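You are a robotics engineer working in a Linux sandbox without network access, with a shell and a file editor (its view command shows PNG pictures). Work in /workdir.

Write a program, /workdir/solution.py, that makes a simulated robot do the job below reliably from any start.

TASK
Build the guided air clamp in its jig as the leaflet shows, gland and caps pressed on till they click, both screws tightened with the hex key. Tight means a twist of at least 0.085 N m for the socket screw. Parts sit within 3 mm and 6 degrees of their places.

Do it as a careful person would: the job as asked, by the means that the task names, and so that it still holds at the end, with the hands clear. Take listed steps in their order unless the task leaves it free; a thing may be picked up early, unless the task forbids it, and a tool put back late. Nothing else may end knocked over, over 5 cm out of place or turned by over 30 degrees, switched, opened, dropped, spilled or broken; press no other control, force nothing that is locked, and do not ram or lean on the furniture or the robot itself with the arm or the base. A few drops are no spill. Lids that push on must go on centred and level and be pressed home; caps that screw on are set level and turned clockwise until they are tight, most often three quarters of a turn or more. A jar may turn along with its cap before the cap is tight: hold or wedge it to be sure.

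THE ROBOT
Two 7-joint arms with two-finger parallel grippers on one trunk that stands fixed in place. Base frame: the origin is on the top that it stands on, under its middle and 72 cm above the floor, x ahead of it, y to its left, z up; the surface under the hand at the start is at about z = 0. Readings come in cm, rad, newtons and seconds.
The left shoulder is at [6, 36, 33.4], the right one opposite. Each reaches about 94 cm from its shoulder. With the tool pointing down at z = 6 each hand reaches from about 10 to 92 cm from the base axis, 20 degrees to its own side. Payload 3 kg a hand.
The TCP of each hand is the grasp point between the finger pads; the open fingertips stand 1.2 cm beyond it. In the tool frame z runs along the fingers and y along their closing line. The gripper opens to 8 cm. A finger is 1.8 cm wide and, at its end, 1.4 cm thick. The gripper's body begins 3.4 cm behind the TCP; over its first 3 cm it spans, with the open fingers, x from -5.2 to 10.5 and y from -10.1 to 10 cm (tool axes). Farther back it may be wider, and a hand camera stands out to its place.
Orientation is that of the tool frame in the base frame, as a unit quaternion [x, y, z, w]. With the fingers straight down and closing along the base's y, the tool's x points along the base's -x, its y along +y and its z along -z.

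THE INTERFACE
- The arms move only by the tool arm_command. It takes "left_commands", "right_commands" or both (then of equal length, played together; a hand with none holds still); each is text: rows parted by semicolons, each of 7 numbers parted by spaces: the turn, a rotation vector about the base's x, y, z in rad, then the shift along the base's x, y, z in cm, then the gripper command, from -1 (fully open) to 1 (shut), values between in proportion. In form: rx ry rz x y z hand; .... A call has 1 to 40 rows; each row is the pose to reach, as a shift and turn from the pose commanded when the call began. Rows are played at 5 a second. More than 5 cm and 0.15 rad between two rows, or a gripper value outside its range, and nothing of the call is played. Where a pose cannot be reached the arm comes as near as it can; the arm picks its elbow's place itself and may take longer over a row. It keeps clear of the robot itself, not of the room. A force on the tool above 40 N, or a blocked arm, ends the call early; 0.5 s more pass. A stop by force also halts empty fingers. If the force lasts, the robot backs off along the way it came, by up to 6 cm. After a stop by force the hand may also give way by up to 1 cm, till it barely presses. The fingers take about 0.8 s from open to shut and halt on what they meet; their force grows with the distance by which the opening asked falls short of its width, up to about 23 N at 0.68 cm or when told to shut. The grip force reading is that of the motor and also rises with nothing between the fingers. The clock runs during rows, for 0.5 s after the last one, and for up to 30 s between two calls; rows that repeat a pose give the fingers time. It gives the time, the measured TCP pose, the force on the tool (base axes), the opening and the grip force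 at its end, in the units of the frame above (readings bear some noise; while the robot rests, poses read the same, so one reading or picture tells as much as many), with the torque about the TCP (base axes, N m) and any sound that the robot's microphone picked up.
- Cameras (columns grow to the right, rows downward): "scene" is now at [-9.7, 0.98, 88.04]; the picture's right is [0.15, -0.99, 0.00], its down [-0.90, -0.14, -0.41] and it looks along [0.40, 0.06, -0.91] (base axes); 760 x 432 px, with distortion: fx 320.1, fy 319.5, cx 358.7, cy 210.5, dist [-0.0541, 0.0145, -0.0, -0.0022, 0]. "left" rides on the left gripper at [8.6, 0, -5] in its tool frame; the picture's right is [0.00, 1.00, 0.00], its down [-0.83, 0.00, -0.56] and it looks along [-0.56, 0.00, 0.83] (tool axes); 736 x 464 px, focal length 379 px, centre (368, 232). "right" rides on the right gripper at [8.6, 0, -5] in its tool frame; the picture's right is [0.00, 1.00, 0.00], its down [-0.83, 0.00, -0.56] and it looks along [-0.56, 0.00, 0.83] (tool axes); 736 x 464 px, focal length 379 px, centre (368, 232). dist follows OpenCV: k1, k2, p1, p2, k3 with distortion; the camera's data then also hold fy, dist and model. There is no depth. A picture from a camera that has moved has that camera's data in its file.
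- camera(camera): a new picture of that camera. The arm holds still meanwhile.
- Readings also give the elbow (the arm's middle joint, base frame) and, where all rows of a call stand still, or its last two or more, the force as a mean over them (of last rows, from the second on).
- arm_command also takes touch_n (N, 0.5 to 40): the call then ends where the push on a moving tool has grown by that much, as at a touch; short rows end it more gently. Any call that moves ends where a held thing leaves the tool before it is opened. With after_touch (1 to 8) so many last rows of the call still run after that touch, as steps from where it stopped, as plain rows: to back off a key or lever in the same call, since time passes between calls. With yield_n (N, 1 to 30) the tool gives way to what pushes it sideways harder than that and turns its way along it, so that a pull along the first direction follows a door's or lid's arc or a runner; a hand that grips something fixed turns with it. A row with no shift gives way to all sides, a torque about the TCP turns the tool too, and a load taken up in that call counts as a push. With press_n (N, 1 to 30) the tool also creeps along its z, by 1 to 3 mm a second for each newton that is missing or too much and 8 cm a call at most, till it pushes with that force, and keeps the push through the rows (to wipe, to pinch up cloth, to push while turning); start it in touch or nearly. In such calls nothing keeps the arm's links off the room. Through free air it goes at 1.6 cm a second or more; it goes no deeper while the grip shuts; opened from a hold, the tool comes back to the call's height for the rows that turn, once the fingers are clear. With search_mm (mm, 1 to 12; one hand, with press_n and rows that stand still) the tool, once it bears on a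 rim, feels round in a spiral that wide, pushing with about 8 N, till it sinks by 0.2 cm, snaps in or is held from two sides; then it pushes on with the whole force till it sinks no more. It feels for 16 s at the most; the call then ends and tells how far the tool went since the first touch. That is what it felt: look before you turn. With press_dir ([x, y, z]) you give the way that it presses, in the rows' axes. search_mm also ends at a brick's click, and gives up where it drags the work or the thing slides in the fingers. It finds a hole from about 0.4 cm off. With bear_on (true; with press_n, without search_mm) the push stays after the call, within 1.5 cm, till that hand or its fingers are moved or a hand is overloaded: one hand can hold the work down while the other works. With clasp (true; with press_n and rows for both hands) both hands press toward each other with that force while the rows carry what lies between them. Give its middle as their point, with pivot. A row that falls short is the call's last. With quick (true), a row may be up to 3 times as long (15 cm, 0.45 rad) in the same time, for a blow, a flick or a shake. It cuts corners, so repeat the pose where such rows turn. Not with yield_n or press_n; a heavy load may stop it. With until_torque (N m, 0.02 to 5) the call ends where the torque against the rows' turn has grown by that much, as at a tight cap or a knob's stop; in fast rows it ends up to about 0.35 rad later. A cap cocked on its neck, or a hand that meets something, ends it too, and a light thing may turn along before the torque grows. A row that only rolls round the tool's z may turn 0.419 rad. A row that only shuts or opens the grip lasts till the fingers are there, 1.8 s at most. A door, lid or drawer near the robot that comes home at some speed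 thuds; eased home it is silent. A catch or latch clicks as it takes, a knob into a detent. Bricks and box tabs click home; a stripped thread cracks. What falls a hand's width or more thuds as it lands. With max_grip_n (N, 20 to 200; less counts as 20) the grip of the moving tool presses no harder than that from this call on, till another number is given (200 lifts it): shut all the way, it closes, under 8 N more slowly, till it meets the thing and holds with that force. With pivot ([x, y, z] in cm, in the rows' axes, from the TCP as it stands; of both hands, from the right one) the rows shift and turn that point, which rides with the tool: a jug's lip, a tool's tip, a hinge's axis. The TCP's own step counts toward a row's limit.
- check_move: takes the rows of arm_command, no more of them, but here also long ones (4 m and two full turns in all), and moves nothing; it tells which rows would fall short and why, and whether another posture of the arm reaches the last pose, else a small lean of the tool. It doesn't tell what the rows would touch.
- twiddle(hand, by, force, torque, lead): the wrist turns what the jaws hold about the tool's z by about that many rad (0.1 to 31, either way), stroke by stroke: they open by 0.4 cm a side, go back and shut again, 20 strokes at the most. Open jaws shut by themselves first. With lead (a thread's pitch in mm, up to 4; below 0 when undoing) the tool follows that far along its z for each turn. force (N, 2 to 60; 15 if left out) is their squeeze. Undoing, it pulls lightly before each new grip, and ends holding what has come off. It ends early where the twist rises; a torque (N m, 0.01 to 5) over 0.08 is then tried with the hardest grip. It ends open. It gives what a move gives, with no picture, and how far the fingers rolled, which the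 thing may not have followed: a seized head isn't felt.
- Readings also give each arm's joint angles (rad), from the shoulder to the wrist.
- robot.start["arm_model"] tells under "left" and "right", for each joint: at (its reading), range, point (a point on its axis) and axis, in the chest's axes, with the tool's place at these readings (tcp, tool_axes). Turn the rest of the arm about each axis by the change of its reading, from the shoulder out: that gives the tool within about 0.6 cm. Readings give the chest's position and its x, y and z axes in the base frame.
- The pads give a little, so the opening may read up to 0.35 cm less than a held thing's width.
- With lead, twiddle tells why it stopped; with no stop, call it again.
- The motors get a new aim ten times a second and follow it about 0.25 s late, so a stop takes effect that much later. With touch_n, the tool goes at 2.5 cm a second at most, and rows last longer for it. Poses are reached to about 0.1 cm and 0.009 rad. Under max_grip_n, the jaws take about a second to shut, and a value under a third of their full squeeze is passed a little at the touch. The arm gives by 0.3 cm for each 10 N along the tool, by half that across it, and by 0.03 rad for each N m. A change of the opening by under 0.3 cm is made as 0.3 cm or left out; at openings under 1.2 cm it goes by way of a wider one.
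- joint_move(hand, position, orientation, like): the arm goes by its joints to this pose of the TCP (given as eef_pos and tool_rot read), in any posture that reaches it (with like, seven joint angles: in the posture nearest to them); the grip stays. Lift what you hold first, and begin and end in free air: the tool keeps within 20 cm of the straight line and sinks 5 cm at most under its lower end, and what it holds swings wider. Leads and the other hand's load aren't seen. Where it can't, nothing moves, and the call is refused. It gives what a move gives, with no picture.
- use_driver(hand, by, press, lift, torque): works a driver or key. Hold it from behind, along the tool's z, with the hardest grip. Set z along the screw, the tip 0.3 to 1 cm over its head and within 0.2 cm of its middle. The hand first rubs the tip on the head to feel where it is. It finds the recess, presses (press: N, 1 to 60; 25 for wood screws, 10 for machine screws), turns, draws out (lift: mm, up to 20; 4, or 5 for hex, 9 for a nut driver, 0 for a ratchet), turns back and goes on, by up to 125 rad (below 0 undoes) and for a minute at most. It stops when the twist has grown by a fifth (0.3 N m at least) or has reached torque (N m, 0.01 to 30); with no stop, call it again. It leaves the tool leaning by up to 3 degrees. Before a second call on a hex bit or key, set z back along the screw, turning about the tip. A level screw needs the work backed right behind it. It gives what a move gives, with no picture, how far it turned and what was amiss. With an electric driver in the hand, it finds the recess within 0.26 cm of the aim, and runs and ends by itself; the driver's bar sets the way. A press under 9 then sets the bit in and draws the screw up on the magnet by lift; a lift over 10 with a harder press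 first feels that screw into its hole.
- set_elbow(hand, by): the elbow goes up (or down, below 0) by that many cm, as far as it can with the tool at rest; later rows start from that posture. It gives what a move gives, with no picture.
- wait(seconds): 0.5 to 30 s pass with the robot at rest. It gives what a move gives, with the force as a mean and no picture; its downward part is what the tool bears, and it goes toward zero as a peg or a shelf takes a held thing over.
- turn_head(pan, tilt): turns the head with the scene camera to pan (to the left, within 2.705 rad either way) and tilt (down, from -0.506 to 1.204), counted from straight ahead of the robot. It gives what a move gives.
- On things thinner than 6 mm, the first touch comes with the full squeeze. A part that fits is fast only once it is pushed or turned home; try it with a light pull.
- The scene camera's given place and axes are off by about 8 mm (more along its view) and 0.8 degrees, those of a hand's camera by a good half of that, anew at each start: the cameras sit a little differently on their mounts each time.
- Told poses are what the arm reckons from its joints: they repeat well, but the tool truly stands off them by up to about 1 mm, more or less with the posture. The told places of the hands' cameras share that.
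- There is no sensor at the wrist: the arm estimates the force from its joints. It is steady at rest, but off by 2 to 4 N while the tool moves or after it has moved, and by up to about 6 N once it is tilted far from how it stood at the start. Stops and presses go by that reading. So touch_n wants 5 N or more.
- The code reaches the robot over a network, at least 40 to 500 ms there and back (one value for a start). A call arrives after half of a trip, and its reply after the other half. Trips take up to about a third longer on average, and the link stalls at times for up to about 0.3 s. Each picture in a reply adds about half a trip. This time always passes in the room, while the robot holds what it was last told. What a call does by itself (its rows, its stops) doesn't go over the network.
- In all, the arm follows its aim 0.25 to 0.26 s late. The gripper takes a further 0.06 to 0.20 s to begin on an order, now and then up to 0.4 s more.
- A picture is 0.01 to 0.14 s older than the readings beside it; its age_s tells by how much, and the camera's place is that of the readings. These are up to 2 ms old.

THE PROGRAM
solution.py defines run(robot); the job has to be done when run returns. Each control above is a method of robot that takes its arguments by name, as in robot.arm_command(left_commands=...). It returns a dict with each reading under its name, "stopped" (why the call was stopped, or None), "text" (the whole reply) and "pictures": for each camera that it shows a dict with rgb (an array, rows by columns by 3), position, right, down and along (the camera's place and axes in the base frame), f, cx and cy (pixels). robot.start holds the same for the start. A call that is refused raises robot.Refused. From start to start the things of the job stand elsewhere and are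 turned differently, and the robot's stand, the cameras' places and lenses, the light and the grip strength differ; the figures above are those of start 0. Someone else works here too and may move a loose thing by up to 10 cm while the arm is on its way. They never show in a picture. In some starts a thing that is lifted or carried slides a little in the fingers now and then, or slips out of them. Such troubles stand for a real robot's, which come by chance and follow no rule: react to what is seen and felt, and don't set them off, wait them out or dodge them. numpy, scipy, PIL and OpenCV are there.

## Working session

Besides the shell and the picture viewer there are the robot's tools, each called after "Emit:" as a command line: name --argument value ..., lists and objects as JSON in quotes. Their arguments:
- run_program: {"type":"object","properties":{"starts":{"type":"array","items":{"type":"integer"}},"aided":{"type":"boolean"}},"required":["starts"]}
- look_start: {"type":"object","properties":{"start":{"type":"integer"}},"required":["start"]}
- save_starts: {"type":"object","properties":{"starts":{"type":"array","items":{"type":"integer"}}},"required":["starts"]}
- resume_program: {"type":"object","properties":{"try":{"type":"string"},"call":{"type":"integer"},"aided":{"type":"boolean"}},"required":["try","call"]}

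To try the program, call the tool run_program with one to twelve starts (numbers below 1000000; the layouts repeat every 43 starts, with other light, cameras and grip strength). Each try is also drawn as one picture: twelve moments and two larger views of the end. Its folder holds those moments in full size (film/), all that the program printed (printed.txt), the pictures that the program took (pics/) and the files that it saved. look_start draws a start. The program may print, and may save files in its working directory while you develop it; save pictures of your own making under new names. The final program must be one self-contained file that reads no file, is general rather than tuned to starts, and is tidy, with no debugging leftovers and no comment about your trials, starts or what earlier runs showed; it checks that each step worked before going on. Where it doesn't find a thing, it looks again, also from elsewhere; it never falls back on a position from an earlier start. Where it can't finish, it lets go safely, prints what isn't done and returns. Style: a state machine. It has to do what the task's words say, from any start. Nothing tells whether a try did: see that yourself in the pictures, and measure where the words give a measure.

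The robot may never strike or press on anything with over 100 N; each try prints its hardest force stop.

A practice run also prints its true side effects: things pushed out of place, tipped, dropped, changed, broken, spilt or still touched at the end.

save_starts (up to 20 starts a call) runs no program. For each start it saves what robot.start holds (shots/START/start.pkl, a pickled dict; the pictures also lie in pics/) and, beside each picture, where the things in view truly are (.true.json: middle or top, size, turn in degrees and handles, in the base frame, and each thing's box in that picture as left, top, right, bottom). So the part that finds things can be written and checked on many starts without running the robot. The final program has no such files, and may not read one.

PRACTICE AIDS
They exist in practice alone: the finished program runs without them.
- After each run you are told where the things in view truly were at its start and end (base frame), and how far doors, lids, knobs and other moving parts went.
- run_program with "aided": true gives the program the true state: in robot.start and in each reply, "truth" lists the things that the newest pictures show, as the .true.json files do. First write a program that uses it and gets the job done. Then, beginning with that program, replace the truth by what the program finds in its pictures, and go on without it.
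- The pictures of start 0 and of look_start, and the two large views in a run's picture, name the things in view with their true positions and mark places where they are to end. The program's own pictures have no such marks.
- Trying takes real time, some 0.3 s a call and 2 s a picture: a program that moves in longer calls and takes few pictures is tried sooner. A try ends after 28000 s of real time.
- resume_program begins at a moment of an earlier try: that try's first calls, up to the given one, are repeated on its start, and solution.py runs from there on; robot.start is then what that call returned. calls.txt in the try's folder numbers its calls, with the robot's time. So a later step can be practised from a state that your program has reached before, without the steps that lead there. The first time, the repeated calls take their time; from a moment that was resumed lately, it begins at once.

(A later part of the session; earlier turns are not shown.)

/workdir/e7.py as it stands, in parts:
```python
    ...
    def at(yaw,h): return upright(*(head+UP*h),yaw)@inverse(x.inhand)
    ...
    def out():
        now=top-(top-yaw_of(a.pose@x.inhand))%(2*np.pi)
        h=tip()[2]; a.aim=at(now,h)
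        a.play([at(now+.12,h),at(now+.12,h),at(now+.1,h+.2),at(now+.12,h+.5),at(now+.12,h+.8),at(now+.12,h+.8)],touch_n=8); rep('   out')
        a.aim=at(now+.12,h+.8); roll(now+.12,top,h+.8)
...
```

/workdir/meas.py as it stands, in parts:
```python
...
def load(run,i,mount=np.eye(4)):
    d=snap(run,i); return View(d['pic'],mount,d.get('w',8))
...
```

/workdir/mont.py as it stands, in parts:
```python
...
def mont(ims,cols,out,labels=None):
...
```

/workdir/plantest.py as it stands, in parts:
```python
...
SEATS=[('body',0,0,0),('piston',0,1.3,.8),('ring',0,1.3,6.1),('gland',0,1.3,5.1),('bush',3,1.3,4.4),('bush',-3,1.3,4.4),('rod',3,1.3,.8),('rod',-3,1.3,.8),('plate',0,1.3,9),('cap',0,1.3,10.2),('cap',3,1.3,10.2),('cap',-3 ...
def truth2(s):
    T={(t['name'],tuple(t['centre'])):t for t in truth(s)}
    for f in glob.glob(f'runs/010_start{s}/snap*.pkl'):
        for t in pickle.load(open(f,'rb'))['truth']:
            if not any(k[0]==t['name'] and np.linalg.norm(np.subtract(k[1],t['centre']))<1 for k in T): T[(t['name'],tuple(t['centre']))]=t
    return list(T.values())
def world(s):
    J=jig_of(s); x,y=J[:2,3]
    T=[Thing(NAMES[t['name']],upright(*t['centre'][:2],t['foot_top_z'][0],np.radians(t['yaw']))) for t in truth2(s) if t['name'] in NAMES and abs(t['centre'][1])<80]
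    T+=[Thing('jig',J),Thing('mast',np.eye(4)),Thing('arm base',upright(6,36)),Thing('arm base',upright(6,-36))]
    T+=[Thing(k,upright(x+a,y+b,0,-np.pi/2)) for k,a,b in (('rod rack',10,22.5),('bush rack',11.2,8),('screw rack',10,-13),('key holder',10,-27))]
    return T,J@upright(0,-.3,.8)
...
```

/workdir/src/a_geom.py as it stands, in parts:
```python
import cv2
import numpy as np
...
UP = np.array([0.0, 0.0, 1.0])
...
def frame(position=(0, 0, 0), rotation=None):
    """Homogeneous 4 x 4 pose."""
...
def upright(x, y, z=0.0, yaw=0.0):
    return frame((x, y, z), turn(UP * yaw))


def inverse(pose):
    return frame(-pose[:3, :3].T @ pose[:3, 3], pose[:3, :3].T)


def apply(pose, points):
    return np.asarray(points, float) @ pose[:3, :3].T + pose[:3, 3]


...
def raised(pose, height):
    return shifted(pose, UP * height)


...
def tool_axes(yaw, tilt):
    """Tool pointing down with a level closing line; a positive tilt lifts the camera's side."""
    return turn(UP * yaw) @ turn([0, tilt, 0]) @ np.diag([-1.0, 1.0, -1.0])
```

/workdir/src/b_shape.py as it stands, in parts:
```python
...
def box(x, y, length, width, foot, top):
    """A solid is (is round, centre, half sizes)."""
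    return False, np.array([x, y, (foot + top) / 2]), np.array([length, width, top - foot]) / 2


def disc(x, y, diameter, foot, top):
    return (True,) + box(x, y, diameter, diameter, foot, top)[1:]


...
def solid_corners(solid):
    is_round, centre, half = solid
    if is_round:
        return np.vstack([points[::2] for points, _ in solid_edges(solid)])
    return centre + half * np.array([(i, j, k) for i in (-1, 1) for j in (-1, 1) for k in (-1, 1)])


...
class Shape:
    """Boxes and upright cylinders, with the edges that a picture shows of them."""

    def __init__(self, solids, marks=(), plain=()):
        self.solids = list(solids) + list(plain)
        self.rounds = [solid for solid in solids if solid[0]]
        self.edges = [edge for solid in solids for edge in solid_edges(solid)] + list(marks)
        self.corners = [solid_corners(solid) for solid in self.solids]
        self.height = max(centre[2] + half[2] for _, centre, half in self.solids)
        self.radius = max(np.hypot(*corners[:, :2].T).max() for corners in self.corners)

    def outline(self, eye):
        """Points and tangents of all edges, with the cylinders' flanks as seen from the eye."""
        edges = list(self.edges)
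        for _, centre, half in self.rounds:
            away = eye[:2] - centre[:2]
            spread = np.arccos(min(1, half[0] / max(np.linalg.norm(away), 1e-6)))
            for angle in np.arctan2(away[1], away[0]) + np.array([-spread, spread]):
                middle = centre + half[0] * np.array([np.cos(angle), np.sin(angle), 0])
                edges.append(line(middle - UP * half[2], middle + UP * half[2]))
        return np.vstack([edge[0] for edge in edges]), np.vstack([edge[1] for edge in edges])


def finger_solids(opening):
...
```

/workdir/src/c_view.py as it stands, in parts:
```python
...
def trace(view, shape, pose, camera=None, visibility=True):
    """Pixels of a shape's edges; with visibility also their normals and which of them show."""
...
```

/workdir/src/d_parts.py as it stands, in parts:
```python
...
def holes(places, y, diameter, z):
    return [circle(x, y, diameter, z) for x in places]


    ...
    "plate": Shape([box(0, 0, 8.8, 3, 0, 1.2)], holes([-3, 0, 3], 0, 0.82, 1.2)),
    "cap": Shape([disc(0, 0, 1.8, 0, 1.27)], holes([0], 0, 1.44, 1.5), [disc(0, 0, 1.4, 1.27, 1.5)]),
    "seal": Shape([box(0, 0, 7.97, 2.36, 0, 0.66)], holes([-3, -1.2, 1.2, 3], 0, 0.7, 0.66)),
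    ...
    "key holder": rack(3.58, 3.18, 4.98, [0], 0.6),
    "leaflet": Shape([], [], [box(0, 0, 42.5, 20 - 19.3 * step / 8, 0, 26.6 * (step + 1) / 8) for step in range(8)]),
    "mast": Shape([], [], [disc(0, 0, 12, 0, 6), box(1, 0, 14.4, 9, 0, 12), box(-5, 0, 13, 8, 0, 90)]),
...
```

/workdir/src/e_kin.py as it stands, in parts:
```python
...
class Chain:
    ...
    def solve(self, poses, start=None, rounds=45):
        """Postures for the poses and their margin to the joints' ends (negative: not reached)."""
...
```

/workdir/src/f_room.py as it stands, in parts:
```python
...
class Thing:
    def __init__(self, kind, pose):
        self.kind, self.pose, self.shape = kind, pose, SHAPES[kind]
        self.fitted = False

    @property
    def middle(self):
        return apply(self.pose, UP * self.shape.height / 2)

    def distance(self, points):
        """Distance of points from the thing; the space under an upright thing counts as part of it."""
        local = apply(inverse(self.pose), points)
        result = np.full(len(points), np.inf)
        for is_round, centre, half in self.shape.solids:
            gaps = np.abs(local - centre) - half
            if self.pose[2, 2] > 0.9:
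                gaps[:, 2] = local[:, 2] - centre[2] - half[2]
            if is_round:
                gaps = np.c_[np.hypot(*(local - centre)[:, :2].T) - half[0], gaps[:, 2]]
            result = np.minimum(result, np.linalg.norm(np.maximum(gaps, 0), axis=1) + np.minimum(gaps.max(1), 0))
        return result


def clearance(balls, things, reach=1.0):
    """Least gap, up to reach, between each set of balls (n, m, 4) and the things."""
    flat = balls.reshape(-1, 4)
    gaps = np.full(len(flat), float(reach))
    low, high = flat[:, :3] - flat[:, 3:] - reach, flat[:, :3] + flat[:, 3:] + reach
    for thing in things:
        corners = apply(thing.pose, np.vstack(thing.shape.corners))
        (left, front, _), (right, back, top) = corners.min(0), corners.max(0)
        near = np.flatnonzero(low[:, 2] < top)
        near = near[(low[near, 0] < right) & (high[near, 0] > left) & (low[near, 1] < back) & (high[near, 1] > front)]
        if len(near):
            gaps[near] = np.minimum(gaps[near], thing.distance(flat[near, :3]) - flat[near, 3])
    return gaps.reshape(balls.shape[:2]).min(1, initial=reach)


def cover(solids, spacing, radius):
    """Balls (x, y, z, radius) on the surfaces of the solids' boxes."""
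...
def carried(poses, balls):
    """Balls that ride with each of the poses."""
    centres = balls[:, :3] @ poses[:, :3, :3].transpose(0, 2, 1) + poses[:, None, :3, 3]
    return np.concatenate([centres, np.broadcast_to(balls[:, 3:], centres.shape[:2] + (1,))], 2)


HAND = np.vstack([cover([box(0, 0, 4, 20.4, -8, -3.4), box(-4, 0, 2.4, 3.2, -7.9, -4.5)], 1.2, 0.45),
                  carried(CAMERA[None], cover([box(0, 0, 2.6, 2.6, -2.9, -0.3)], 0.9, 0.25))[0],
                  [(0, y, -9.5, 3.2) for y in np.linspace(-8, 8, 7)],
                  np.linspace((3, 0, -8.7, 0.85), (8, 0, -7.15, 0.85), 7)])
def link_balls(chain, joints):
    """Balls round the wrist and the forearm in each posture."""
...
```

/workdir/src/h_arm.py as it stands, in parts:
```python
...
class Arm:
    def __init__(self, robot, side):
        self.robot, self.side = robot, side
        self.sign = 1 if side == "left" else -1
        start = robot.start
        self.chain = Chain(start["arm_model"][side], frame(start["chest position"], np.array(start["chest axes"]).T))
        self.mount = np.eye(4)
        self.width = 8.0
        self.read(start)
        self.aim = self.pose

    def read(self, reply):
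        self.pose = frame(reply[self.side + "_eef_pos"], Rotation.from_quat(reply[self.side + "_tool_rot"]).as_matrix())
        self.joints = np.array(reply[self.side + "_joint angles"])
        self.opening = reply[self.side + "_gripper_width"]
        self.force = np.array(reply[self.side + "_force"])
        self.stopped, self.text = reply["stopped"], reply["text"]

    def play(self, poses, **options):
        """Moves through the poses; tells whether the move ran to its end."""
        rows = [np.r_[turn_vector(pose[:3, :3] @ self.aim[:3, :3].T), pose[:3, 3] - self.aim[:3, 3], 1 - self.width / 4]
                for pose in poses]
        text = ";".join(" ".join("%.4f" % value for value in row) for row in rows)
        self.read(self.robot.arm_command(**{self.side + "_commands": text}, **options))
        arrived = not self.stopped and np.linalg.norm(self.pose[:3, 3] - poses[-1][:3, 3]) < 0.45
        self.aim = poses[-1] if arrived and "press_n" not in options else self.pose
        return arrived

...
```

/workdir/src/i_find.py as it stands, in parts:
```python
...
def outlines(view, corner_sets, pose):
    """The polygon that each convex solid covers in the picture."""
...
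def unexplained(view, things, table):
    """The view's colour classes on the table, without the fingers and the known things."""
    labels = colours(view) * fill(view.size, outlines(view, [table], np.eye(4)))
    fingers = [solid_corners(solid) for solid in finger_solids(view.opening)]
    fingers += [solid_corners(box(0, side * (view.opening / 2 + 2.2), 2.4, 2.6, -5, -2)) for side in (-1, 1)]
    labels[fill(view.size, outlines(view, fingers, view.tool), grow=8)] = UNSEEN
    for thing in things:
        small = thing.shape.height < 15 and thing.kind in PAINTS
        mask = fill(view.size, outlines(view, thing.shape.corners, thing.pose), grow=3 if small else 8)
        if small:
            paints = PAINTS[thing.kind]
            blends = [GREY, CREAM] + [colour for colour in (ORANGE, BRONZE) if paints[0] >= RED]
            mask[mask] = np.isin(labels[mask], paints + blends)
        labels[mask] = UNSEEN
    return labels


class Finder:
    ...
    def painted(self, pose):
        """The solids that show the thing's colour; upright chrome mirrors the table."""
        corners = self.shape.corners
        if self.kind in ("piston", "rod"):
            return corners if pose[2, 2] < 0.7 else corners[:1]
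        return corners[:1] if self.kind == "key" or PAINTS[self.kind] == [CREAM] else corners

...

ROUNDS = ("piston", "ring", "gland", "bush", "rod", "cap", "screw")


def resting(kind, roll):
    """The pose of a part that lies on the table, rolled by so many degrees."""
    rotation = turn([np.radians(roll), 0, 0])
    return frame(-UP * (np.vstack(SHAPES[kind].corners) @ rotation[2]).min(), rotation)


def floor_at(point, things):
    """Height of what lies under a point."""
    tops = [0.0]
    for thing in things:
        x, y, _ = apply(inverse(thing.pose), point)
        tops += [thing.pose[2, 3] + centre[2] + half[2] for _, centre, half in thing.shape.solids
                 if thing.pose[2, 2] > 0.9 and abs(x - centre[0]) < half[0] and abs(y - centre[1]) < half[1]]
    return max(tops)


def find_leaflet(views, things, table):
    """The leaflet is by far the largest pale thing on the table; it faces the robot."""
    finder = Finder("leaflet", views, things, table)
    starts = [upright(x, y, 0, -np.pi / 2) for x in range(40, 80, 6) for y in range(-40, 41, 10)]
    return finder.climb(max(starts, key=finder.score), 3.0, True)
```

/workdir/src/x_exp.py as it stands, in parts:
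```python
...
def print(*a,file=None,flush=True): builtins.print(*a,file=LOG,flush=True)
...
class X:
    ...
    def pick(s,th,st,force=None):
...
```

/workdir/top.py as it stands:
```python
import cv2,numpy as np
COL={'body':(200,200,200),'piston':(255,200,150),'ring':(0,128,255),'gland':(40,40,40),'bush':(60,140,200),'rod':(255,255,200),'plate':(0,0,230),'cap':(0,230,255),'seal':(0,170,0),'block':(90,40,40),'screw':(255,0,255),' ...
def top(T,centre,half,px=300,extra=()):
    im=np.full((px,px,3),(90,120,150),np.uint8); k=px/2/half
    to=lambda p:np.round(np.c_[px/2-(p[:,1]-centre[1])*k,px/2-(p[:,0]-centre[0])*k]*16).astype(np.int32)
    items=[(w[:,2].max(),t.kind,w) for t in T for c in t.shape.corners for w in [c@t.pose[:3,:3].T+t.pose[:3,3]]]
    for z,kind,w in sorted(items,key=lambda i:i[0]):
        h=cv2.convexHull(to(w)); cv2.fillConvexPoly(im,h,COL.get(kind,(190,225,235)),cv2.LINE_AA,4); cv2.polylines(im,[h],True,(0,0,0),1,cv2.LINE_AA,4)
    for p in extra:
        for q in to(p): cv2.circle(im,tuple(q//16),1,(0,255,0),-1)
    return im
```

View /workdir/v/a.png

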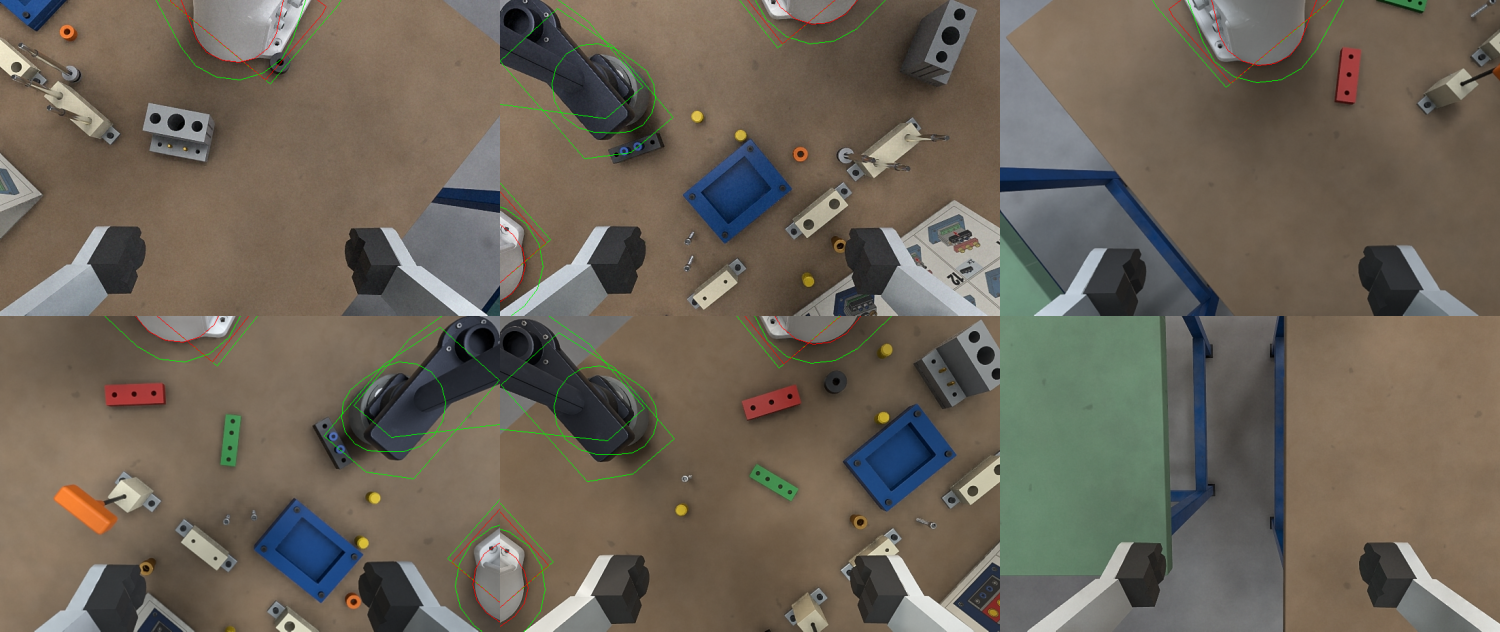

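```bash
cd /workdir && python - <<'EOF'
p='/workdir/src/b_shape.py'; s=open(p).read()
s=s.replace('''    """Boxes and upright cylinders, with the edges that a picture shows of them."""

    def __init__(self, solids, marks=(), plain=()):''','''    """Boxes and upright cylinders, with the edges that a picture shows of them.

    Plain solids show no edges. Hulls, where given, are what shows of a thing whose solids hold a safety margin."""

    def __init__(self, solids, marks=(), plain=(), hulls=None):''')
s=s.replace('''        self.height = max''','''        self.hulls = hulls or self.corners
        self.height = max''')
open(p,'w').write(s)
p='/workdir/src/d_parts.py'; s=open(p).read()
s=s[:s.index('    "leaflet": Shape(')]+'''    "leaflet": Shape([], [], [box(0, 0, 42.5, 20 - 19.3 * step / 8, 0, 26.6 * (step + 1) / 8) for step in range(8)],
                     [np.vstack([solid_corners(box(0, 0, 42, 19.2, 0, 0)), solid_corners(box(0, 0, 42, 1, 0, 26.5))])]),
    "mast": Shape([], [], [disc(0, 0, 12, 0, 6), box(1, 0, 14.4, 9, 0, 12), box(-5, 0, 13, 8, 0, 90)],
                  [solid_corners(solid) for solid in (disc(0, 0, 11, 0, 6), box(0, 0, 13.4, 7, 4, 12), box(-5, 0, 13, 8, 0, 90))]),
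    "arm base": Shape([], [], [disc(0, 0, 20.4, 0, 45), box(-6.5, 0, 14, 19.5, 0, 2.5)],
                      [solid_corners(solid) for solid in (disc(0, 0, 14.6, 0, 40), box(-6.5, 0, 14, 19.5, 0, 2))]),
}
ROUNDS = ("piston", "ring", "gland", "bush", "rod", "cap", "screw")

'''
s=s.replace('''"cap": Shape([disc(0, 0, 1.8, 0, 1.27)], holes([0], 0, 1.44, 1.5), ''','''"cap": Shape([disc(0, 0, 1.8, 0, 1.27)], holes([0], 0, 1.44, 1.5) + holes([0], 0, 0.75, 0),
                 ''')
open(p,'w').write(s)
p='/workdir/src/i_find.py'; s=open(p).read()
s=s.replace('''ROUNDS = ("piston", "ring", "gland", "bush", "rod", "cap", "screw")


''','')
s=s.replace("outlines(view, thing.shape.corners, thing.pose), grow=3 if small else 8","outlines(view, thing.shape.hulls, thing.pose), grow=3 if small else 6").replace("corners = self.shape.corners\n","corners = self.shape.hulls\n")
a=s.index('def resting'); b=s.index('def find_leaflet'); moved=s[a:b]; s=s[:a]+s[b:]
open(p,'w').write(s)
p='/workdir/src/f_room.py'; s=open(p).read()
s=s.replace('def clearance(',moved+'def clearance(')
s=s.replace('''    def distance(self''','''    @property
    def standing(self):
        return self.pose[2, 2] > 0.97

    def distance(self''').replace("if self.pose[2, 2] > 0.9:","if self.standing:").replace("thing.pose[2, 2] > 0.9 and","thing.standing and")
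open(p,'w').write(s)
EOF
cat > src/g_plan.py <<'EOF'


class Site:
    """Two opposite faces to hold a part by: their distance, the heights and the length that they span,
    and the fingertips' height on the standing part. Lengthwise faces lie across the part's x."""

    def __init__(self, width, foot, top, tip, length=0.0, y=0.0, lengthwise=False, shifts=(0, -0.4, 0.4),
                 tilts=range(-20, 61, 10), spare=False):
        self.width, self.foot, self.top, self.tip, self.length, self.y = width, foot, top, tip, length, y
        self.lengthwise, self.shifts, self.tilts, self.spare = lengthwise, shifts, tilts, spare
        along = np.linspace(-length / 2, length / 2, 1 + int(length / 0.3))
        self.points = np.array([((0, y + u, z) if lengthwise else (u, y, z)) for u in along
                                for z in np.arange(foot + 0.025, top, 0.05)])


SITES = {
    "body": [Site(4, 3.2, 6, 3.7, 8.8, y=1.3, shifts=(0, -1.2, 1.2))],
    "piston": [Site(1, 1.3, 8.2, 6.4), Site(2.42, 0, 1.3, 0.15, spare=True)],
    "ring": [Site(2.3, 0, 0.95, 0.28)],
    "gland": [Site(3.3, 0.9, 1.8, 1.02)],
    "bush": [Site(2.13, 1.6, 2.5, 1.72)],
    "rod": [Site(1, 0, 8.2, 6.5)],
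    "plate": [Site(3, 0, 1.2, 0.15, 8.8, shifts=(0, -1.5, 1.5))],
    "cap": [Site(1.8, 0, 1.27, 0.18)],
    "seal": [Site(7.97, 0, 0.66, 0.08, 2.36, lengthwise=True, shifts=(0.25,), tilts=range(20, 46, 5)),
             Site(2.36, 0, 0.66, 0.1, 7.97, spare=True)],
    "block": [Site(3.45, 1.8, 3, 1.92, lengthwise=True), Site(2.4, 0, 1.8, 0.4, 8, spare=True)],
    "screw": [Site(1, 3.2, 3.8, 2.75)],
    "key": [Site(1.92, 12.3, 14.05, 12.25, 6.3, shifts=(0,), tilts=(0,))],
}
FOLDS = {"body": 1, "plate": 2, "seal": 2, "block": 2, "key": 2}
ROUND = 24
HOVER = 18.0


class Grip:
    """The tool's pose in a part's frame."""

    def __init__(self, site, tool, cost, play):
        self.site, self.tool, self.cost = site, tool, cost
        self.width = site.width
        self.opening = min(8.0, site.width + play)
        self.fingers = cover(finger_solids(self.opening), 0.5, 0.05)


def spun(pose, angle):
    return pose @ upright(0, 0, 0, angle)


def grips_on(thing, floor, spare=False):
    """Grips with a level closing line on the part as it lies; spare ones are only good for moving it."""
    pose, grips = thing.pose, []
    for site in SITES[thing.kind]:
        closing = pose[:3, 0 if site.lengthwise else 1]
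        if abs(closing[2]) > 0.3 or (site.spare and not spare) or (spare and site.width > 7):
            continue
        shifts, tilts, tips = site.shifts, site.tilts, [pose[2, 3] + site.tip]
        middle = apply(pose, (0, site.y, max((site.foot + site.top) / 2, site.tip + 0.6 * (site.top > 8))))
        if spare or not thing.standing:
            shifts, tilts = (0, -0.35, 0.35, -0.7, 0.7), range(-50, 71, 10)
        if spare and site.length:
            shifts = np.linspace(-1, 1, 9) * (site.length / 2 - 0.1)
        if not thing.standing:
            tips = {max(floor + 0.1, middle[2] - depth) for depth in (0.5, 0.9)}
        bearing = np.arctan2(-closing[0], closing[1])
        yaws = (bearing, bearing + np.pi)[:1 + (thing.kind == "body" or not thing.standing)]
        for yaw, tilt, shift, tip in itertools.product(yaws, np.radians(tilts), shifts, tips):
            height = tip + 1.2 * np.cos(tilt) + 0.9 * abs(np.sin(tilt))
            tool = frame((middle[0] + shift * np.cos(yaw), middle[1] + shift * np.sin(yaw), height), tool_axes(yaw, tilt))
            points = apply(inverse(tool) @ pose, site.points)
            points = points[(np.abs(points[:, 0]) < 0.88) & (np.abs(points[:, 2] - 0.28) < 0.92)]
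            held = np.linalg.norm(np.ptp(points, axis=0)) + 0.05 if len(points) else 0
            shut = carried(tool[None], cover(finger_solids(site.width + 0.3), 0.5, 0.05))
            if held > (0.33 if spare else 0.42) and clearance(shut, [thing])[0] > 0:
                cost = 1.2 * abs(shift) + abs(tilt - 0.4) + 3 * max(0, 0.7 - held)
                grips += [Grip(site, inverse(pose) @ tool, cost + extra, play)
                          for play, extra in ((0.9, 0), (0.45, 1))[:1 + spare]]
    return grips


class Stance:
    """One way for an arm to have a part, at a given pose of the part, in a grip."""

    def __init__(self, arm, grip, part, joints, above, cost):
        self.arm, self.grip, self.part, self.joints, self.above, self.cost = arm, grip, part, joints, above, cost
        self.tool = part @ grip.tool
        self.hover = hover_over(self.tool, grip)


def hover_over(tool, grip):
    """The tool raised till the hand and the part are clear of everything but the leaflet."""
    return raised(tool, max(6.0, HOVER + max(2.5, grip.tool[2, 3]) - tool[2, 3]))


def stances(arms, kind, parts, grips, others):
    """All ways, sorted by cost, to reach straight down to a part at one of the poses."""
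    free, parts = [], np.array(parts)
    for grip in grips:
        tools = parts @ grip.tool
        if tools[0, 2, 2] > -0.3:
            continue
        hand, fingers = carried(tools, HAND), carried(tools, grip.fingers)
        gaps = np.minimum(clearance(hand, others), (hand[..., 2] - hand[..., 3]).min(1))
        gaps = np.minimum(gaps, clearance(hand[:1], [Thing(kind, parts[0])]))
        gaps[(clearance(fingers, others, 0.1) <= 0) | (fingers[..., 2].min(1) < 0.03)] = 0
        if (gaps > 0).any():
            gaps[gaps > 0] = np.minimum(gaps[gaps > 0], clearance(fingers[gaps > 0] + (0, 0, 0.5, 0), others))
        free += [(grip, part, gap) for part, gap in zip(parts, gaps) if gap > 0]
    found = []
    for arm in arms if free else ():
        tools = np.array([part @ grip.tool for grip, part, _ in free])
        joints, margins = arm.chain.solve(tools)
        good = [i for i in np.flatnonzero(margins > 0.08) if not arm.shuns(tools[i])]
        if not good:
            continue
        above, upper = arm.chain.solve([hover_over(tools[i], free[i][0]) for i in good], joints[good], 15)
        room = clearance(link_balls(arm.chain, joints[good]), others, 3.0)
        raised_links = link_balls(arm.chain, above)
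        shoulder = np.linalg.norm(raised_links[..., :3] - arm.chain.base * (1, -1, 1), axis=2) - raised_links[..., 3]
        room = np.minimum(room, shoulder.min(1) - 11.5)
        for i, posture, margin, space in zip(good, above, np.minimum(upper, margins[good]), room):
            grip, part, gap = free[i]
            if margin > 0.08 and space > 0:
                cost = 3 * max(0, 1 - gap / 0.6) ** 2 + 3 * max(0, 1 - margin / 0.5) ** 2 + (1 - space / 3) ** 2
                found.append(Stance(arm, grip, part, joints[i], posture, cost))
    return sorted(found, key=lambda stance: stance.cost)


class Plan:
    """A pick and a place with the same arm and grip; seated tells a place in the work from one on the table."""

    def __init__(self, thing, pick, place, seated):
        self.thing, self.pick, self.place, self.seated = thing, pick, place, seated
        self.arm, self.grip = pick.arm, pick.grip
        self.cost = pick.cost + place.cost + pick.grip.cost + 0.15 * np.abs(pick.above - place.above).max()


class Planner:
    def __init__(self, arms, things, table):
        self.arms, self.things, self.table = arms, things, table

    def others(self, *left_out):
        return [thing for thing in self.things if thing not in left_out]

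    def picks(self, thing, spare=False, without=None):
        others = self.others(thing, without)
        if thing.kind in ROUNDS and not thing.standing:
            thing.pose = spun(thing.pose, np.arctan2(thing.pose[2, 1], thing.pose[2, 0]))
        floor = 0 if thing.standing else floor_at(thing.middle, others)
        folds = FOLDS.get(thing.kind, ROUND) if thing.standing else 1
        parts = [spun(thing.pose, 2 * np.pi * k / folds) for k in range(folds)]
        return stances(self.arms, thing.kind, parts, grips_on(thing, floor, spare), others)

    def pair(self, thing, picks, parts, seated):
        """The cheapest plan from one of the picks to one of the part's poses."""
        groups = {}
        grips = list({pick.grip: None for pick in sorted(picks, key=lambda pick: pick.cost + pick.grip.cost)})
        for first in range(0, len(grips), 30):
            arms = [arm for arm in self.arms if any(pick.arm is arm for pick in picks)]
            for place in stances(arms, thing.kind, parts, grips[first:first + 30], self.others(thing)):
                groups.setdefault((place.arm, place.grip), []).append(place)
            plans = [Plan(thing, pick, place, seated) for pick in picks
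                     for place in groups.get((pick.arm, pick.grip), [])[:8]]
            if plans:
                return min(plans, key=lambda plan: plan.cost)
        return None

    def direct(self, thing, seat):
        folds = FOLDS.get(thing.kind, ROUND)
        return self.pair(thing, self.picks(thing), [spun(seat, 2 * np.pi * k / folds) for k in range(folds)], True)

    def free_spots(self, thing, arm):
        """Places on the table with room all round, the near ones first."""
        spots = np.array([(x, y, 0.0) for x in range(16, 60, 2) for y in range(-70, 71, 2)])
        outline = self.table[:, :2].astype(np.float32)
        spots = spots[[cv2.pointPolygonTest(outline, tuple(spot[:2]), True) > 9 for spot in spots]]
        others = self.others(thing)
        low = clearance(np.c_[spots, np.full(len(spots), thing.shape.radius)][:, None], others, 4)
        high = clearance(np.c_[spots + UP * 12, np.full(len(spots), 5)][:, None], others, 7)
        reach = np.linalg.norm(spots[:, :2] - arm.chain.base[:2], axis=1)
        costs = 0.03 * np.linalg.norm(spots - thing.pose[:3, 3], axis=1) + 0.08 * np.maximum(np.abs(reach - 40) - 10, 0)
        order = np.argsort(costs - low - 0.5 * high)
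        return [spots[i] for i in order[:40:8] if low[i] > 1]

    def aside(self, thing):
        """A plan that stands the part on a free spot or, if it is upside down, lays it on its side there."""
        picks = self.picks(thing, spare=True)
        for roll, lift in ((0, 0), (0, 0.35), (90, 0), (-90, 0)):
            if roll and thing.pose[2, 2] > -0.5:
                break
            rest = resting(thing.kind, roll) if thing.kind not in ROUNDS else resting(thing.kind, roll) @ upright(0, 0, 0, np.pi / 2)
            for arm in {pick.arm: None for pick in picks}:
                for x, y, _ in self.free_spots(thing, arm)[:2]:
                    parts = [upright(x, y, lift, yaw) @ rest for yaw in np.arange(12) * np.pi / 6]
                    plan = self.pair(thing, [pick for pick in picks if pick.arm is arm], parts, False)
                    if plan:
                        return plan
        return None

    def toward(self, wanted, seat):
        """The next plan on the way to seating one of the wanted parts."""
        loose = [thing for thing in self.things if thing.kind in SITES and not thing.fitted]
        room = carried(seat[None], cover(wanted[0].shape.solids, 0.8, 0.3))
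        for thing in loose:
            if thing not in wanted and clearance(room, [thing])[0] < 0:
                return self.aside(thing)
        plans = [plan for plan in (self.direct(thing, seat) for thing in wanted) if plan]
        if plans:
            return min(plans, key=lambda plan: plan.cost)
        for thing in wanted:
            stuck = not thing.standing or not self.picks(thing) or thing.moves == 0
            plan = self.aside(thing) if stuck else None
            if plan:
                return plan
        for thing in wanted:
            for other in sorted(loose, key=lambda other: np.linalg.norm(other.middle - thing.middle))[1:5]:
                if other.kind not in ("rod", "key") and self.picks(thing, True, other):
                    plan = self.aside(other)
                    if plan:
                        return plan
        return None
EOF
sed -i 's/^import cv2$/import itertools\n\nimport cv2/; /^from scipy import ndimage/d' src/a_geom.py
sed -i 's/        self.fitted = False/        self.fitted = False\n        self.moves = 0/' src/f_room.py
python - <<'EOF'
p='/workdir/src/h_arm.py'; s=open(p).read()
s=s.replace('''        self.width = 8.0
''','''        self.width = 8.0
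        self.shunned = []
''').replace('''    def play(self''','''    def shuns(self, pose):
        """Whether the pose is like one that the arm has failed at."""
        return any(np.linalg.norm(pose[:3, 3] - other[:3, 3]) < 2.5 and np.trace(pose[:3, :3] @ other[:3, :3].T) > 2.95
                   for other in self.shunned)

    def play(self''')
open(p,'w').write(s)
EOF
cat > planall.py <<'EOF'
import sys
exec(open('plantest.py').read().split("if __name__")[0])
TAB=np.array([(-9,-64,0),(74,-64,0),(74,64,0),(-9,64,0.)])
def full(s):
    T,B=world(s); x,y=B[:2,3]
    if not any(t.kind=='leaflet' for t in T): T.append(Thing('leaflet',upright(x+32,y,0,-np.pi/2)))
    if not any(t.kind=='key' for t in T): T.append(Thing('key',upright(x+10.3,y-27,.4,-np.pi/2)))
    return T,B
if __name__=='__main__':
 for s in map(int,sys.argv[1:]):
  T,B=full(s); P=Planner(arms,T,TAB); out=[]; t0=time.time()
  for kind,*p in SEATS:
    for k in range(4):
      W=[t for t in T if t.kind==kind and not t.fitted]
      if not W: out.append(kind+'?'); break
      pl=P.toward(W,B@upright(*p))
      if pl is None: out.append(kind+' NONE'); T.remove(W[0]); break
      th=pl.thing; th.moves+=1
      if pl.seated:
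        if pl.cost>5: out.append(f'{kind} c{pl.cost:.1f}')
        th.pose=pl.place.part if kind!='ring' else raised(pl.place.part,-4); th.fitted=True; break
      out.append(f'{kind}:{th.kind}>({pl.place.part[0,3]:.0f},{pl.place.part[1,3]:.0f})c{pl.cost:.1f}t{np.degrees(np.arcsin(pl.pick.tool[2,0])):.0f}'); th.pose=pl.place.part
  print(s,round(time.time()-t0),*out,flush=True)
EOF
export OMP_NUM_THREADS=1 OPENBLAS_NUM_THREADS=1; timeout 570 python planall.py 3 7 25 36 41 17 22 26 32 34 & timeout 570 python planall.py 0 28 27 2 20 38 1 4 5 6; wait
```

```text
3 14 body:body>(32,28)c4.5t30
0 18 body c5.4 ring:screw>(24,14)c0.9t30 ring:ring>(24,-12)c3.4t20
7 13 body:body>(38,38)c4.7t60
28 12 ring:ring>(16,14)c3.3t10 screw? screw?
27 13 seal:seal>(56,-36)c5.0t40 block:block>(18,-12)c0.4t40 screw? screw?
25 19 body:body>(20,12)c6.5t50 seal NONE screw:screw>(30,-54)c4.0t20 screw NONE
2 17 body:bush>(22,-6)c0.2t30
36 17 body:body>(36,36)c7.2t70 cap:cap>(30,6)c4.6t-20 seal:seal>(20,-4)c1.9t10
20 15 body:bush>(20,8)c0.2t30
41 24 body:bush>(22,10)c0.3t30 body NONE plate NONE
38 12 body:bush>(22,2)c0.2t30 screw? screw?
1 13 block:block>(20,-8)c1.1t-30 screw? screw?
17 15 gland NONE plate:plate>(36,-38)c10.0t50 block:block>(18,-12)c3.2t40
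22 13 gland:gland>(30,-10)c1.9t0 plate:plate>(52,-22)c6.1t30 screw? screw?
4 15 gland NONE
5 13 screw? screw?
26 18 body:bush>(22,-8)c0.2t30 plate:plate>(20,8)c5.4t10 block:block>(20,-12)c0.1t20
6 13 ring NONE screw? screw?
32 12 plate:plate>(16,-14)c9.8t-30 seal:seal>(16,-14)c0.7t30 screw?
34 18 body:bush>(16,-14)c0.2t30 ring NONE plate NONE seal? screw? screw?
```

```bash
cd /workdir && cat > t.py <<'EOF'
import sys
exec(open('planall.py').read().split("if __name__=='__main__':\n for s")[0])
from top import top
ims=[];lab=[]
for s,kind in ((25,'seal'),(25,'screw'),(41,'body'),(41,'plate'),(4,'gland'),(6,'ring'),(34,'ring'),(34,'plate'),(0,'ring'),(22,'gland')):
    T,B=full(s); ths=[t for t in T if t.kind==kind]; th=ths[0]; print(s,kind,[t.pose[:3,3] for t in ths])
    ims.append(top(T,th.pose[:2,3],14,280)); lab.append(f'{s} {kind}')
mont(ims,5,'v/a.png',lab)
EOF
python t.py
```

```text
25 seal [array([ 51.4, -30. ,   0. ])]
25 screw [array([ 52.4, -39.8,   0. ]), array([39.5,  1.8,  0. ])]
41 body [array([12.1, 16.8,  0. ])]
41 plate [array([51. ,  8.5,  0. ])]
4 gland [array([60.4, 22.5,  0. ])]
6 ring [array([18.8, 36. ,  0. ])]
34 ring [array([ 4.2, 13.4,  0. ])]
34 plate [array([ 10.1, -18.1,   0. ])]
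0 ring [array([32.4,  8.2,  0. ])]
22 gland [array([48. , 29.4,  0. ])]
```

View /workdir/v/a.png

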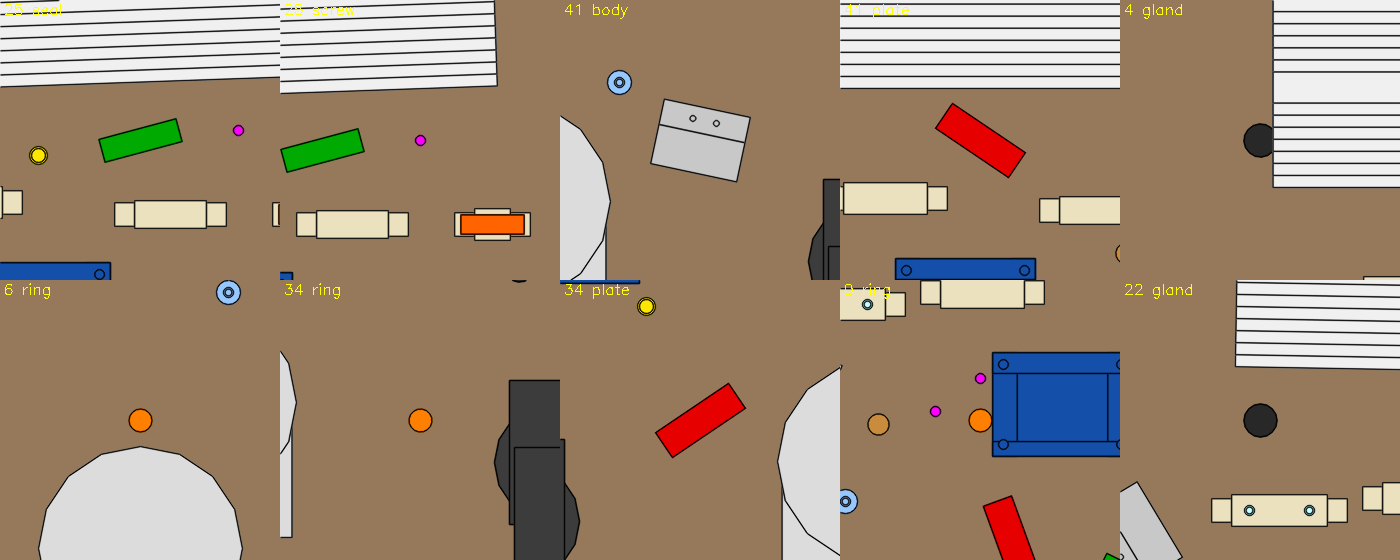

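```bash
cd /workdir && cat > t.py <<'EOF'
import sys
exec(open('planall.py').read().split("if __name__=='__main__':\n for s")[0])
def why(s,kind):
    T,B=full(s); th=[t for t in T if t.kind==kind][0]; O=[t for t in T if t is not th and (kind=='body' or t.kind not in('body','piston')) and (kind in('body','ring') or t.kind not in ('rod','ring','gland','bush'))]
    G=grips_on(th,0,True); folds=FOLDS.get(kind,24); parts=np.array([spun(th.pose,2*np.pi*k/folds) for k in range(folds)])
    free=[]
    for g in G:
        tools=parts@g.tool; hand=carried(tools,HAND)
        gaps=np.minimum(clearance(hand,O),(hand[...,2]-hand[...,3]).min(1)); gaps[clearance(carried(tools,g.fingers),O,.1)<=0]=0
        free+=[(g,t) for t,gap in zip(tools,gaps) if gap>0]
    print(s,kind,'grips',len(G),'free',len(free),'leaflet true',any(t['name']=='leaflet' for t in truth2(s)))
    if not free: return
    for arm in arms:
        tools=np.array([t for g,t in free]); q,m=arm.chain.solve(tools); ok=np.flatnonzero(m>.08)
        if not len(ok): print('   ',arm.side,'no ik',m.max()); continue
        ab,up=arm.chain.solve([hover_over(tools[i],free[i][0]) for i in ok],q[ok],15)
        rooms={t.kind+str(int(t.pose[1,3])):clearance(link_balls(arm.chain,q[ok]),[t],3) for t in O if t.shape.height>9}
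        room=np.min(list(rooms.values()),0); b=room.argmax()
        print('   ',arm.side,'ik',len(ok),'hover',(up>.08).sum(),'room',(room>0).sum(),'both',((room>0)&(up>.08)).sum(),'best',{k:round(v[b],1) for k,v in rooms.items() if v[b]<3},np.degrees(np.arcsin(tools[ok[b]][2,0])).round())
for c in ((25,'seal'),(25,'screw'),(41,'body'),(41,'plate'),(6,'ring'),(34,'ring'),(34,'plate')): why(*c)
EOF
python t.py
```

```text
25 seal grips 234 free 0 leaflet true True
25 screw grips 112 free 122 leaflet true True
    left no ik -1.0
    right ik 114 hover 102 room 82 both 78 best {} 0.0
41 body grips 468 free 210 leaflet true True
    left ik 68 hover 66 room 0 both 0 best {'mast0': np.float64(-0.6), 'arm base36': np.float64(-0.1)} -50.0
    right ik 140 hover 140 room 0 both 0 best {'mast0': np.float64(-2.0), 'arm base36': np.float64(-1.8)} 10.0
41 plate grips 234 free 0 leaflet true True
6 ring grips 80 free 4 leaflet true True
    left no ik -1.0
    right ik 4 hover 4 room 0 both 0 best {'arm base36': np.float64(-1.7)} -30.0
34 ring grips 80 free 336 leaflet true True
    left ik 44 hover 0 room 0 both 0 best {'mast0': np.float64(0.0), 'arm base36': np.float64(-0.8)} 20.0
    right ik 336 hover 306 room 0 both 0 best {'mast0': np.float64(-3.0), 'arm base36': np.float64(-1.0)} 30.0
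34 plate grips 234 free 112 leaflet true True
    left ik 100 hover 78 room 0 both 0 best {'mast0': np.float64(-2.3), 'arm base-36': np.float64(-1.3)} -20.0
    right ik 44 hover 14 room 0 both 0 best {'mast0': np.float64(0.5), 'arm base-36': np.float64(-0.2)} -10.0
```

```bash
cd /workdir && python - <<'EOF'
import pickle,glob,collections
for f in glob.glob('runs/*/log.pkl'):
    L=pickle.load(open(f,'rb'))
    c=collections.Counter(str(l[5])[:330] for l in L)
    print(f,len(L)); 
    for k,v in c.most_common(4): print('  ',v,k)
    print(collections.Counter(l[4][:50] for l in L).most_common(5))
    break
EOF
grep -h -o "{'[a-z_ ]*':.*" runs/02[0-9]*/log.txt runs/01[5-9]*/log.txt | grep -v -e touch_n -e press_n -e "^{'heard" | cut -c1-300 | sort | uniq | head -8; grep -h -A1 search_mm runs/0[12]*/log.txt | cut -c1-260 | head -8
```

```text
runs/013_start3/log.pkl 90
   86 every row is in reach
   2 None
   1 right hand would fall short: row 2, 3, 4 (row 2: the arm would meet the robot's body; short by 0.8 cm and 0.0 rad; no clear posture reaches the last pose from here; it does with the tool turned by [0.192, 0.175, 0.035] rad about the base axes)
   1 left hand would fall short: row 4 (row 4: the arm would meet the robot's body; short by 0.6 cm and 0.0 rad; no clear posture reaches the last pose from here; it does with the tool turned by [-0.14, 0.14, 0.175] rad about the base axes)
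[('ok dq 0.01 ', 29), ('ok dq 0.02 ', 13), ('ok dq 0.00 ', 13), ('ok dq 0.04 ', 9), ('ok dq 0.07 ', 5)]
{'left_mean force': [-0.85, 1.34, 5.28], 'right_mean force': [3.08, 0.56, -1.6], "left joints allow a turn about the tool's z of": [3.316, -2.443], 'the left tool went since the first touch': [-0.15, -0.02, 0.0]}
{'left_mean force': [-1.1, -2.88, 13.48], 'right_mean force': [1.33, 1.57, -1.4], "left joints allow a turn about the tool's z of": [2.618, -4.887], 'stops so far': '1, the hardest at 40 N', 'stopped in row 3 (left hand)': 'the force on the tool passed its limit at 40 N (the readings are from after 
{'left_mean force': [-1.62, 0.01, -0.02], 'right_mean force': [-1.66, -7.36, 24.55], "right joints allow a turn about the tool's z of": [3.142, -3.316], 'heard': 'snap'}
{'left_mean force': [-2.39, 5.61, 24.54], 'right_mean force': [1.86, -1.55, -0.61], "left joints allow a turn about the tool's z of": [3.142, -2.618], 'heard': 'snap'}
{'left_mean force': [-3.26, 4.75, 24.36], 'right_mean force': [1.51, -1.62, -0.35], "left joints allow a turn about the tool's z of": [3.316, -2.269], 'heard': 'snap'}
{'left_mean force': [-3.84, -1.9, 18.61], 'right_mean force': [1.35, 1.6, -1.41], "left joints allow a turn about the tool's z of": [2.618, -4.887], 'stops so far': '1, the hardest at 40 N', 'stopped in row 3 (left hand)': 'the force on the tool passed its limit at 40 N (the readings are from after 
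{'left_mean force': [-4.09, 2.68, 9.92], 'right_mean force': [1.16, 1.28, -1.32], "left joints allow a turn about the tool's z of": [2.618, -4.887]}
{'left_mean force': [0.35, 1.25, -0.12], 'right_mean force': [2.64, -1.12, 2.28], 'turned': 0.0} 831.8 the bit has found no recess [ 3.  -1.  -0.7] [0.08, 0.37, -0.03] -0.695
   [play 10 {'press_n': 10, 'press_dir': [0, 0, -1], 'search_mm': 3}] t=344.0 pos [34.89  9.95 11.42] err [-0.2   0.   -2.05] f [1.6 5.9 5.3] w 2.97 38.8  
       {'left_mean force': [-0.85, 1.34, 5.28], 'right_mean force': [3.08, 0.56, -1.6], "left joints allow a turn about the tool's z of": [3.316, -2.443], 'the left tool went since the first touch': [-0.15, -0.02, 0.0]}
```

```bash
cd /workdir && sed -n '/^def run/,$p' runs/010_start3/solution.py | cut -c1-200; grep -n "^CAL\|^SURV" runs/010_start3/solution.py | cut -c1-250
```

```text
def run(robot):
    L,R=A(robot,'left'),A(robot,'right')
    rods=[t['centre'] for t in robot.start['truth'] if t['name']=='guide rod']
    J=np.array([rods[0][0]-10,max(r[1] for r in rods)-25.5,2])
    d=np.radians
    def cam(x,y,z,yaw,tilt):
        Rm=tool_axes(yaw,tilt); return frame(np.array([x,y,z])-Rm@CAM,Rm)
    def prk(a):
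        sg=1 if a.side=='left' else -1
        a.jm(frame((6,sg*84,45),tool_axes(sg*1.57,0)))
    for a in (L,R): a.go(frame(np.r_[a.pose[:2,3],38],a.pose[:3,:3]))
    prk(R)
    for a,sg in ((L,1),(R,-1)):
        for x,y,yaw,tilt in ((44,14,0,30),(44,50,0,30),(24,54,40,38),(18,12,-40,30)):
            a.jm(cam(x,sg*y,42,d(sg*yaw),d(tilt))); a.snap('survey')
        az=np.arctan2(J[1]-sg*36,J[0]-6)
        for yaw,tilt,off in ((0,35,(0,7)),(0,5,(0,-6)),(60,35,(-3,-7)),(-70,30,(3,6)),(-150,35,(0,-5)),(-150,5,(0,6))):
            y=az+sg*d(yaw); Rm=tool_axes(y,d(tilt))
            aim=J+turn(UP*y)@np.r_[off,0]
            al=Rm@ALONG; cz=18.5+(Rm@CAM)[2]
            c=aim+al*(cz-aim[2])/al[2]
            a.jm(cam(*c,y,d(tilt))); a.snap('cal')
        a.go(raised(a.pose,14))
        prk(a)
```

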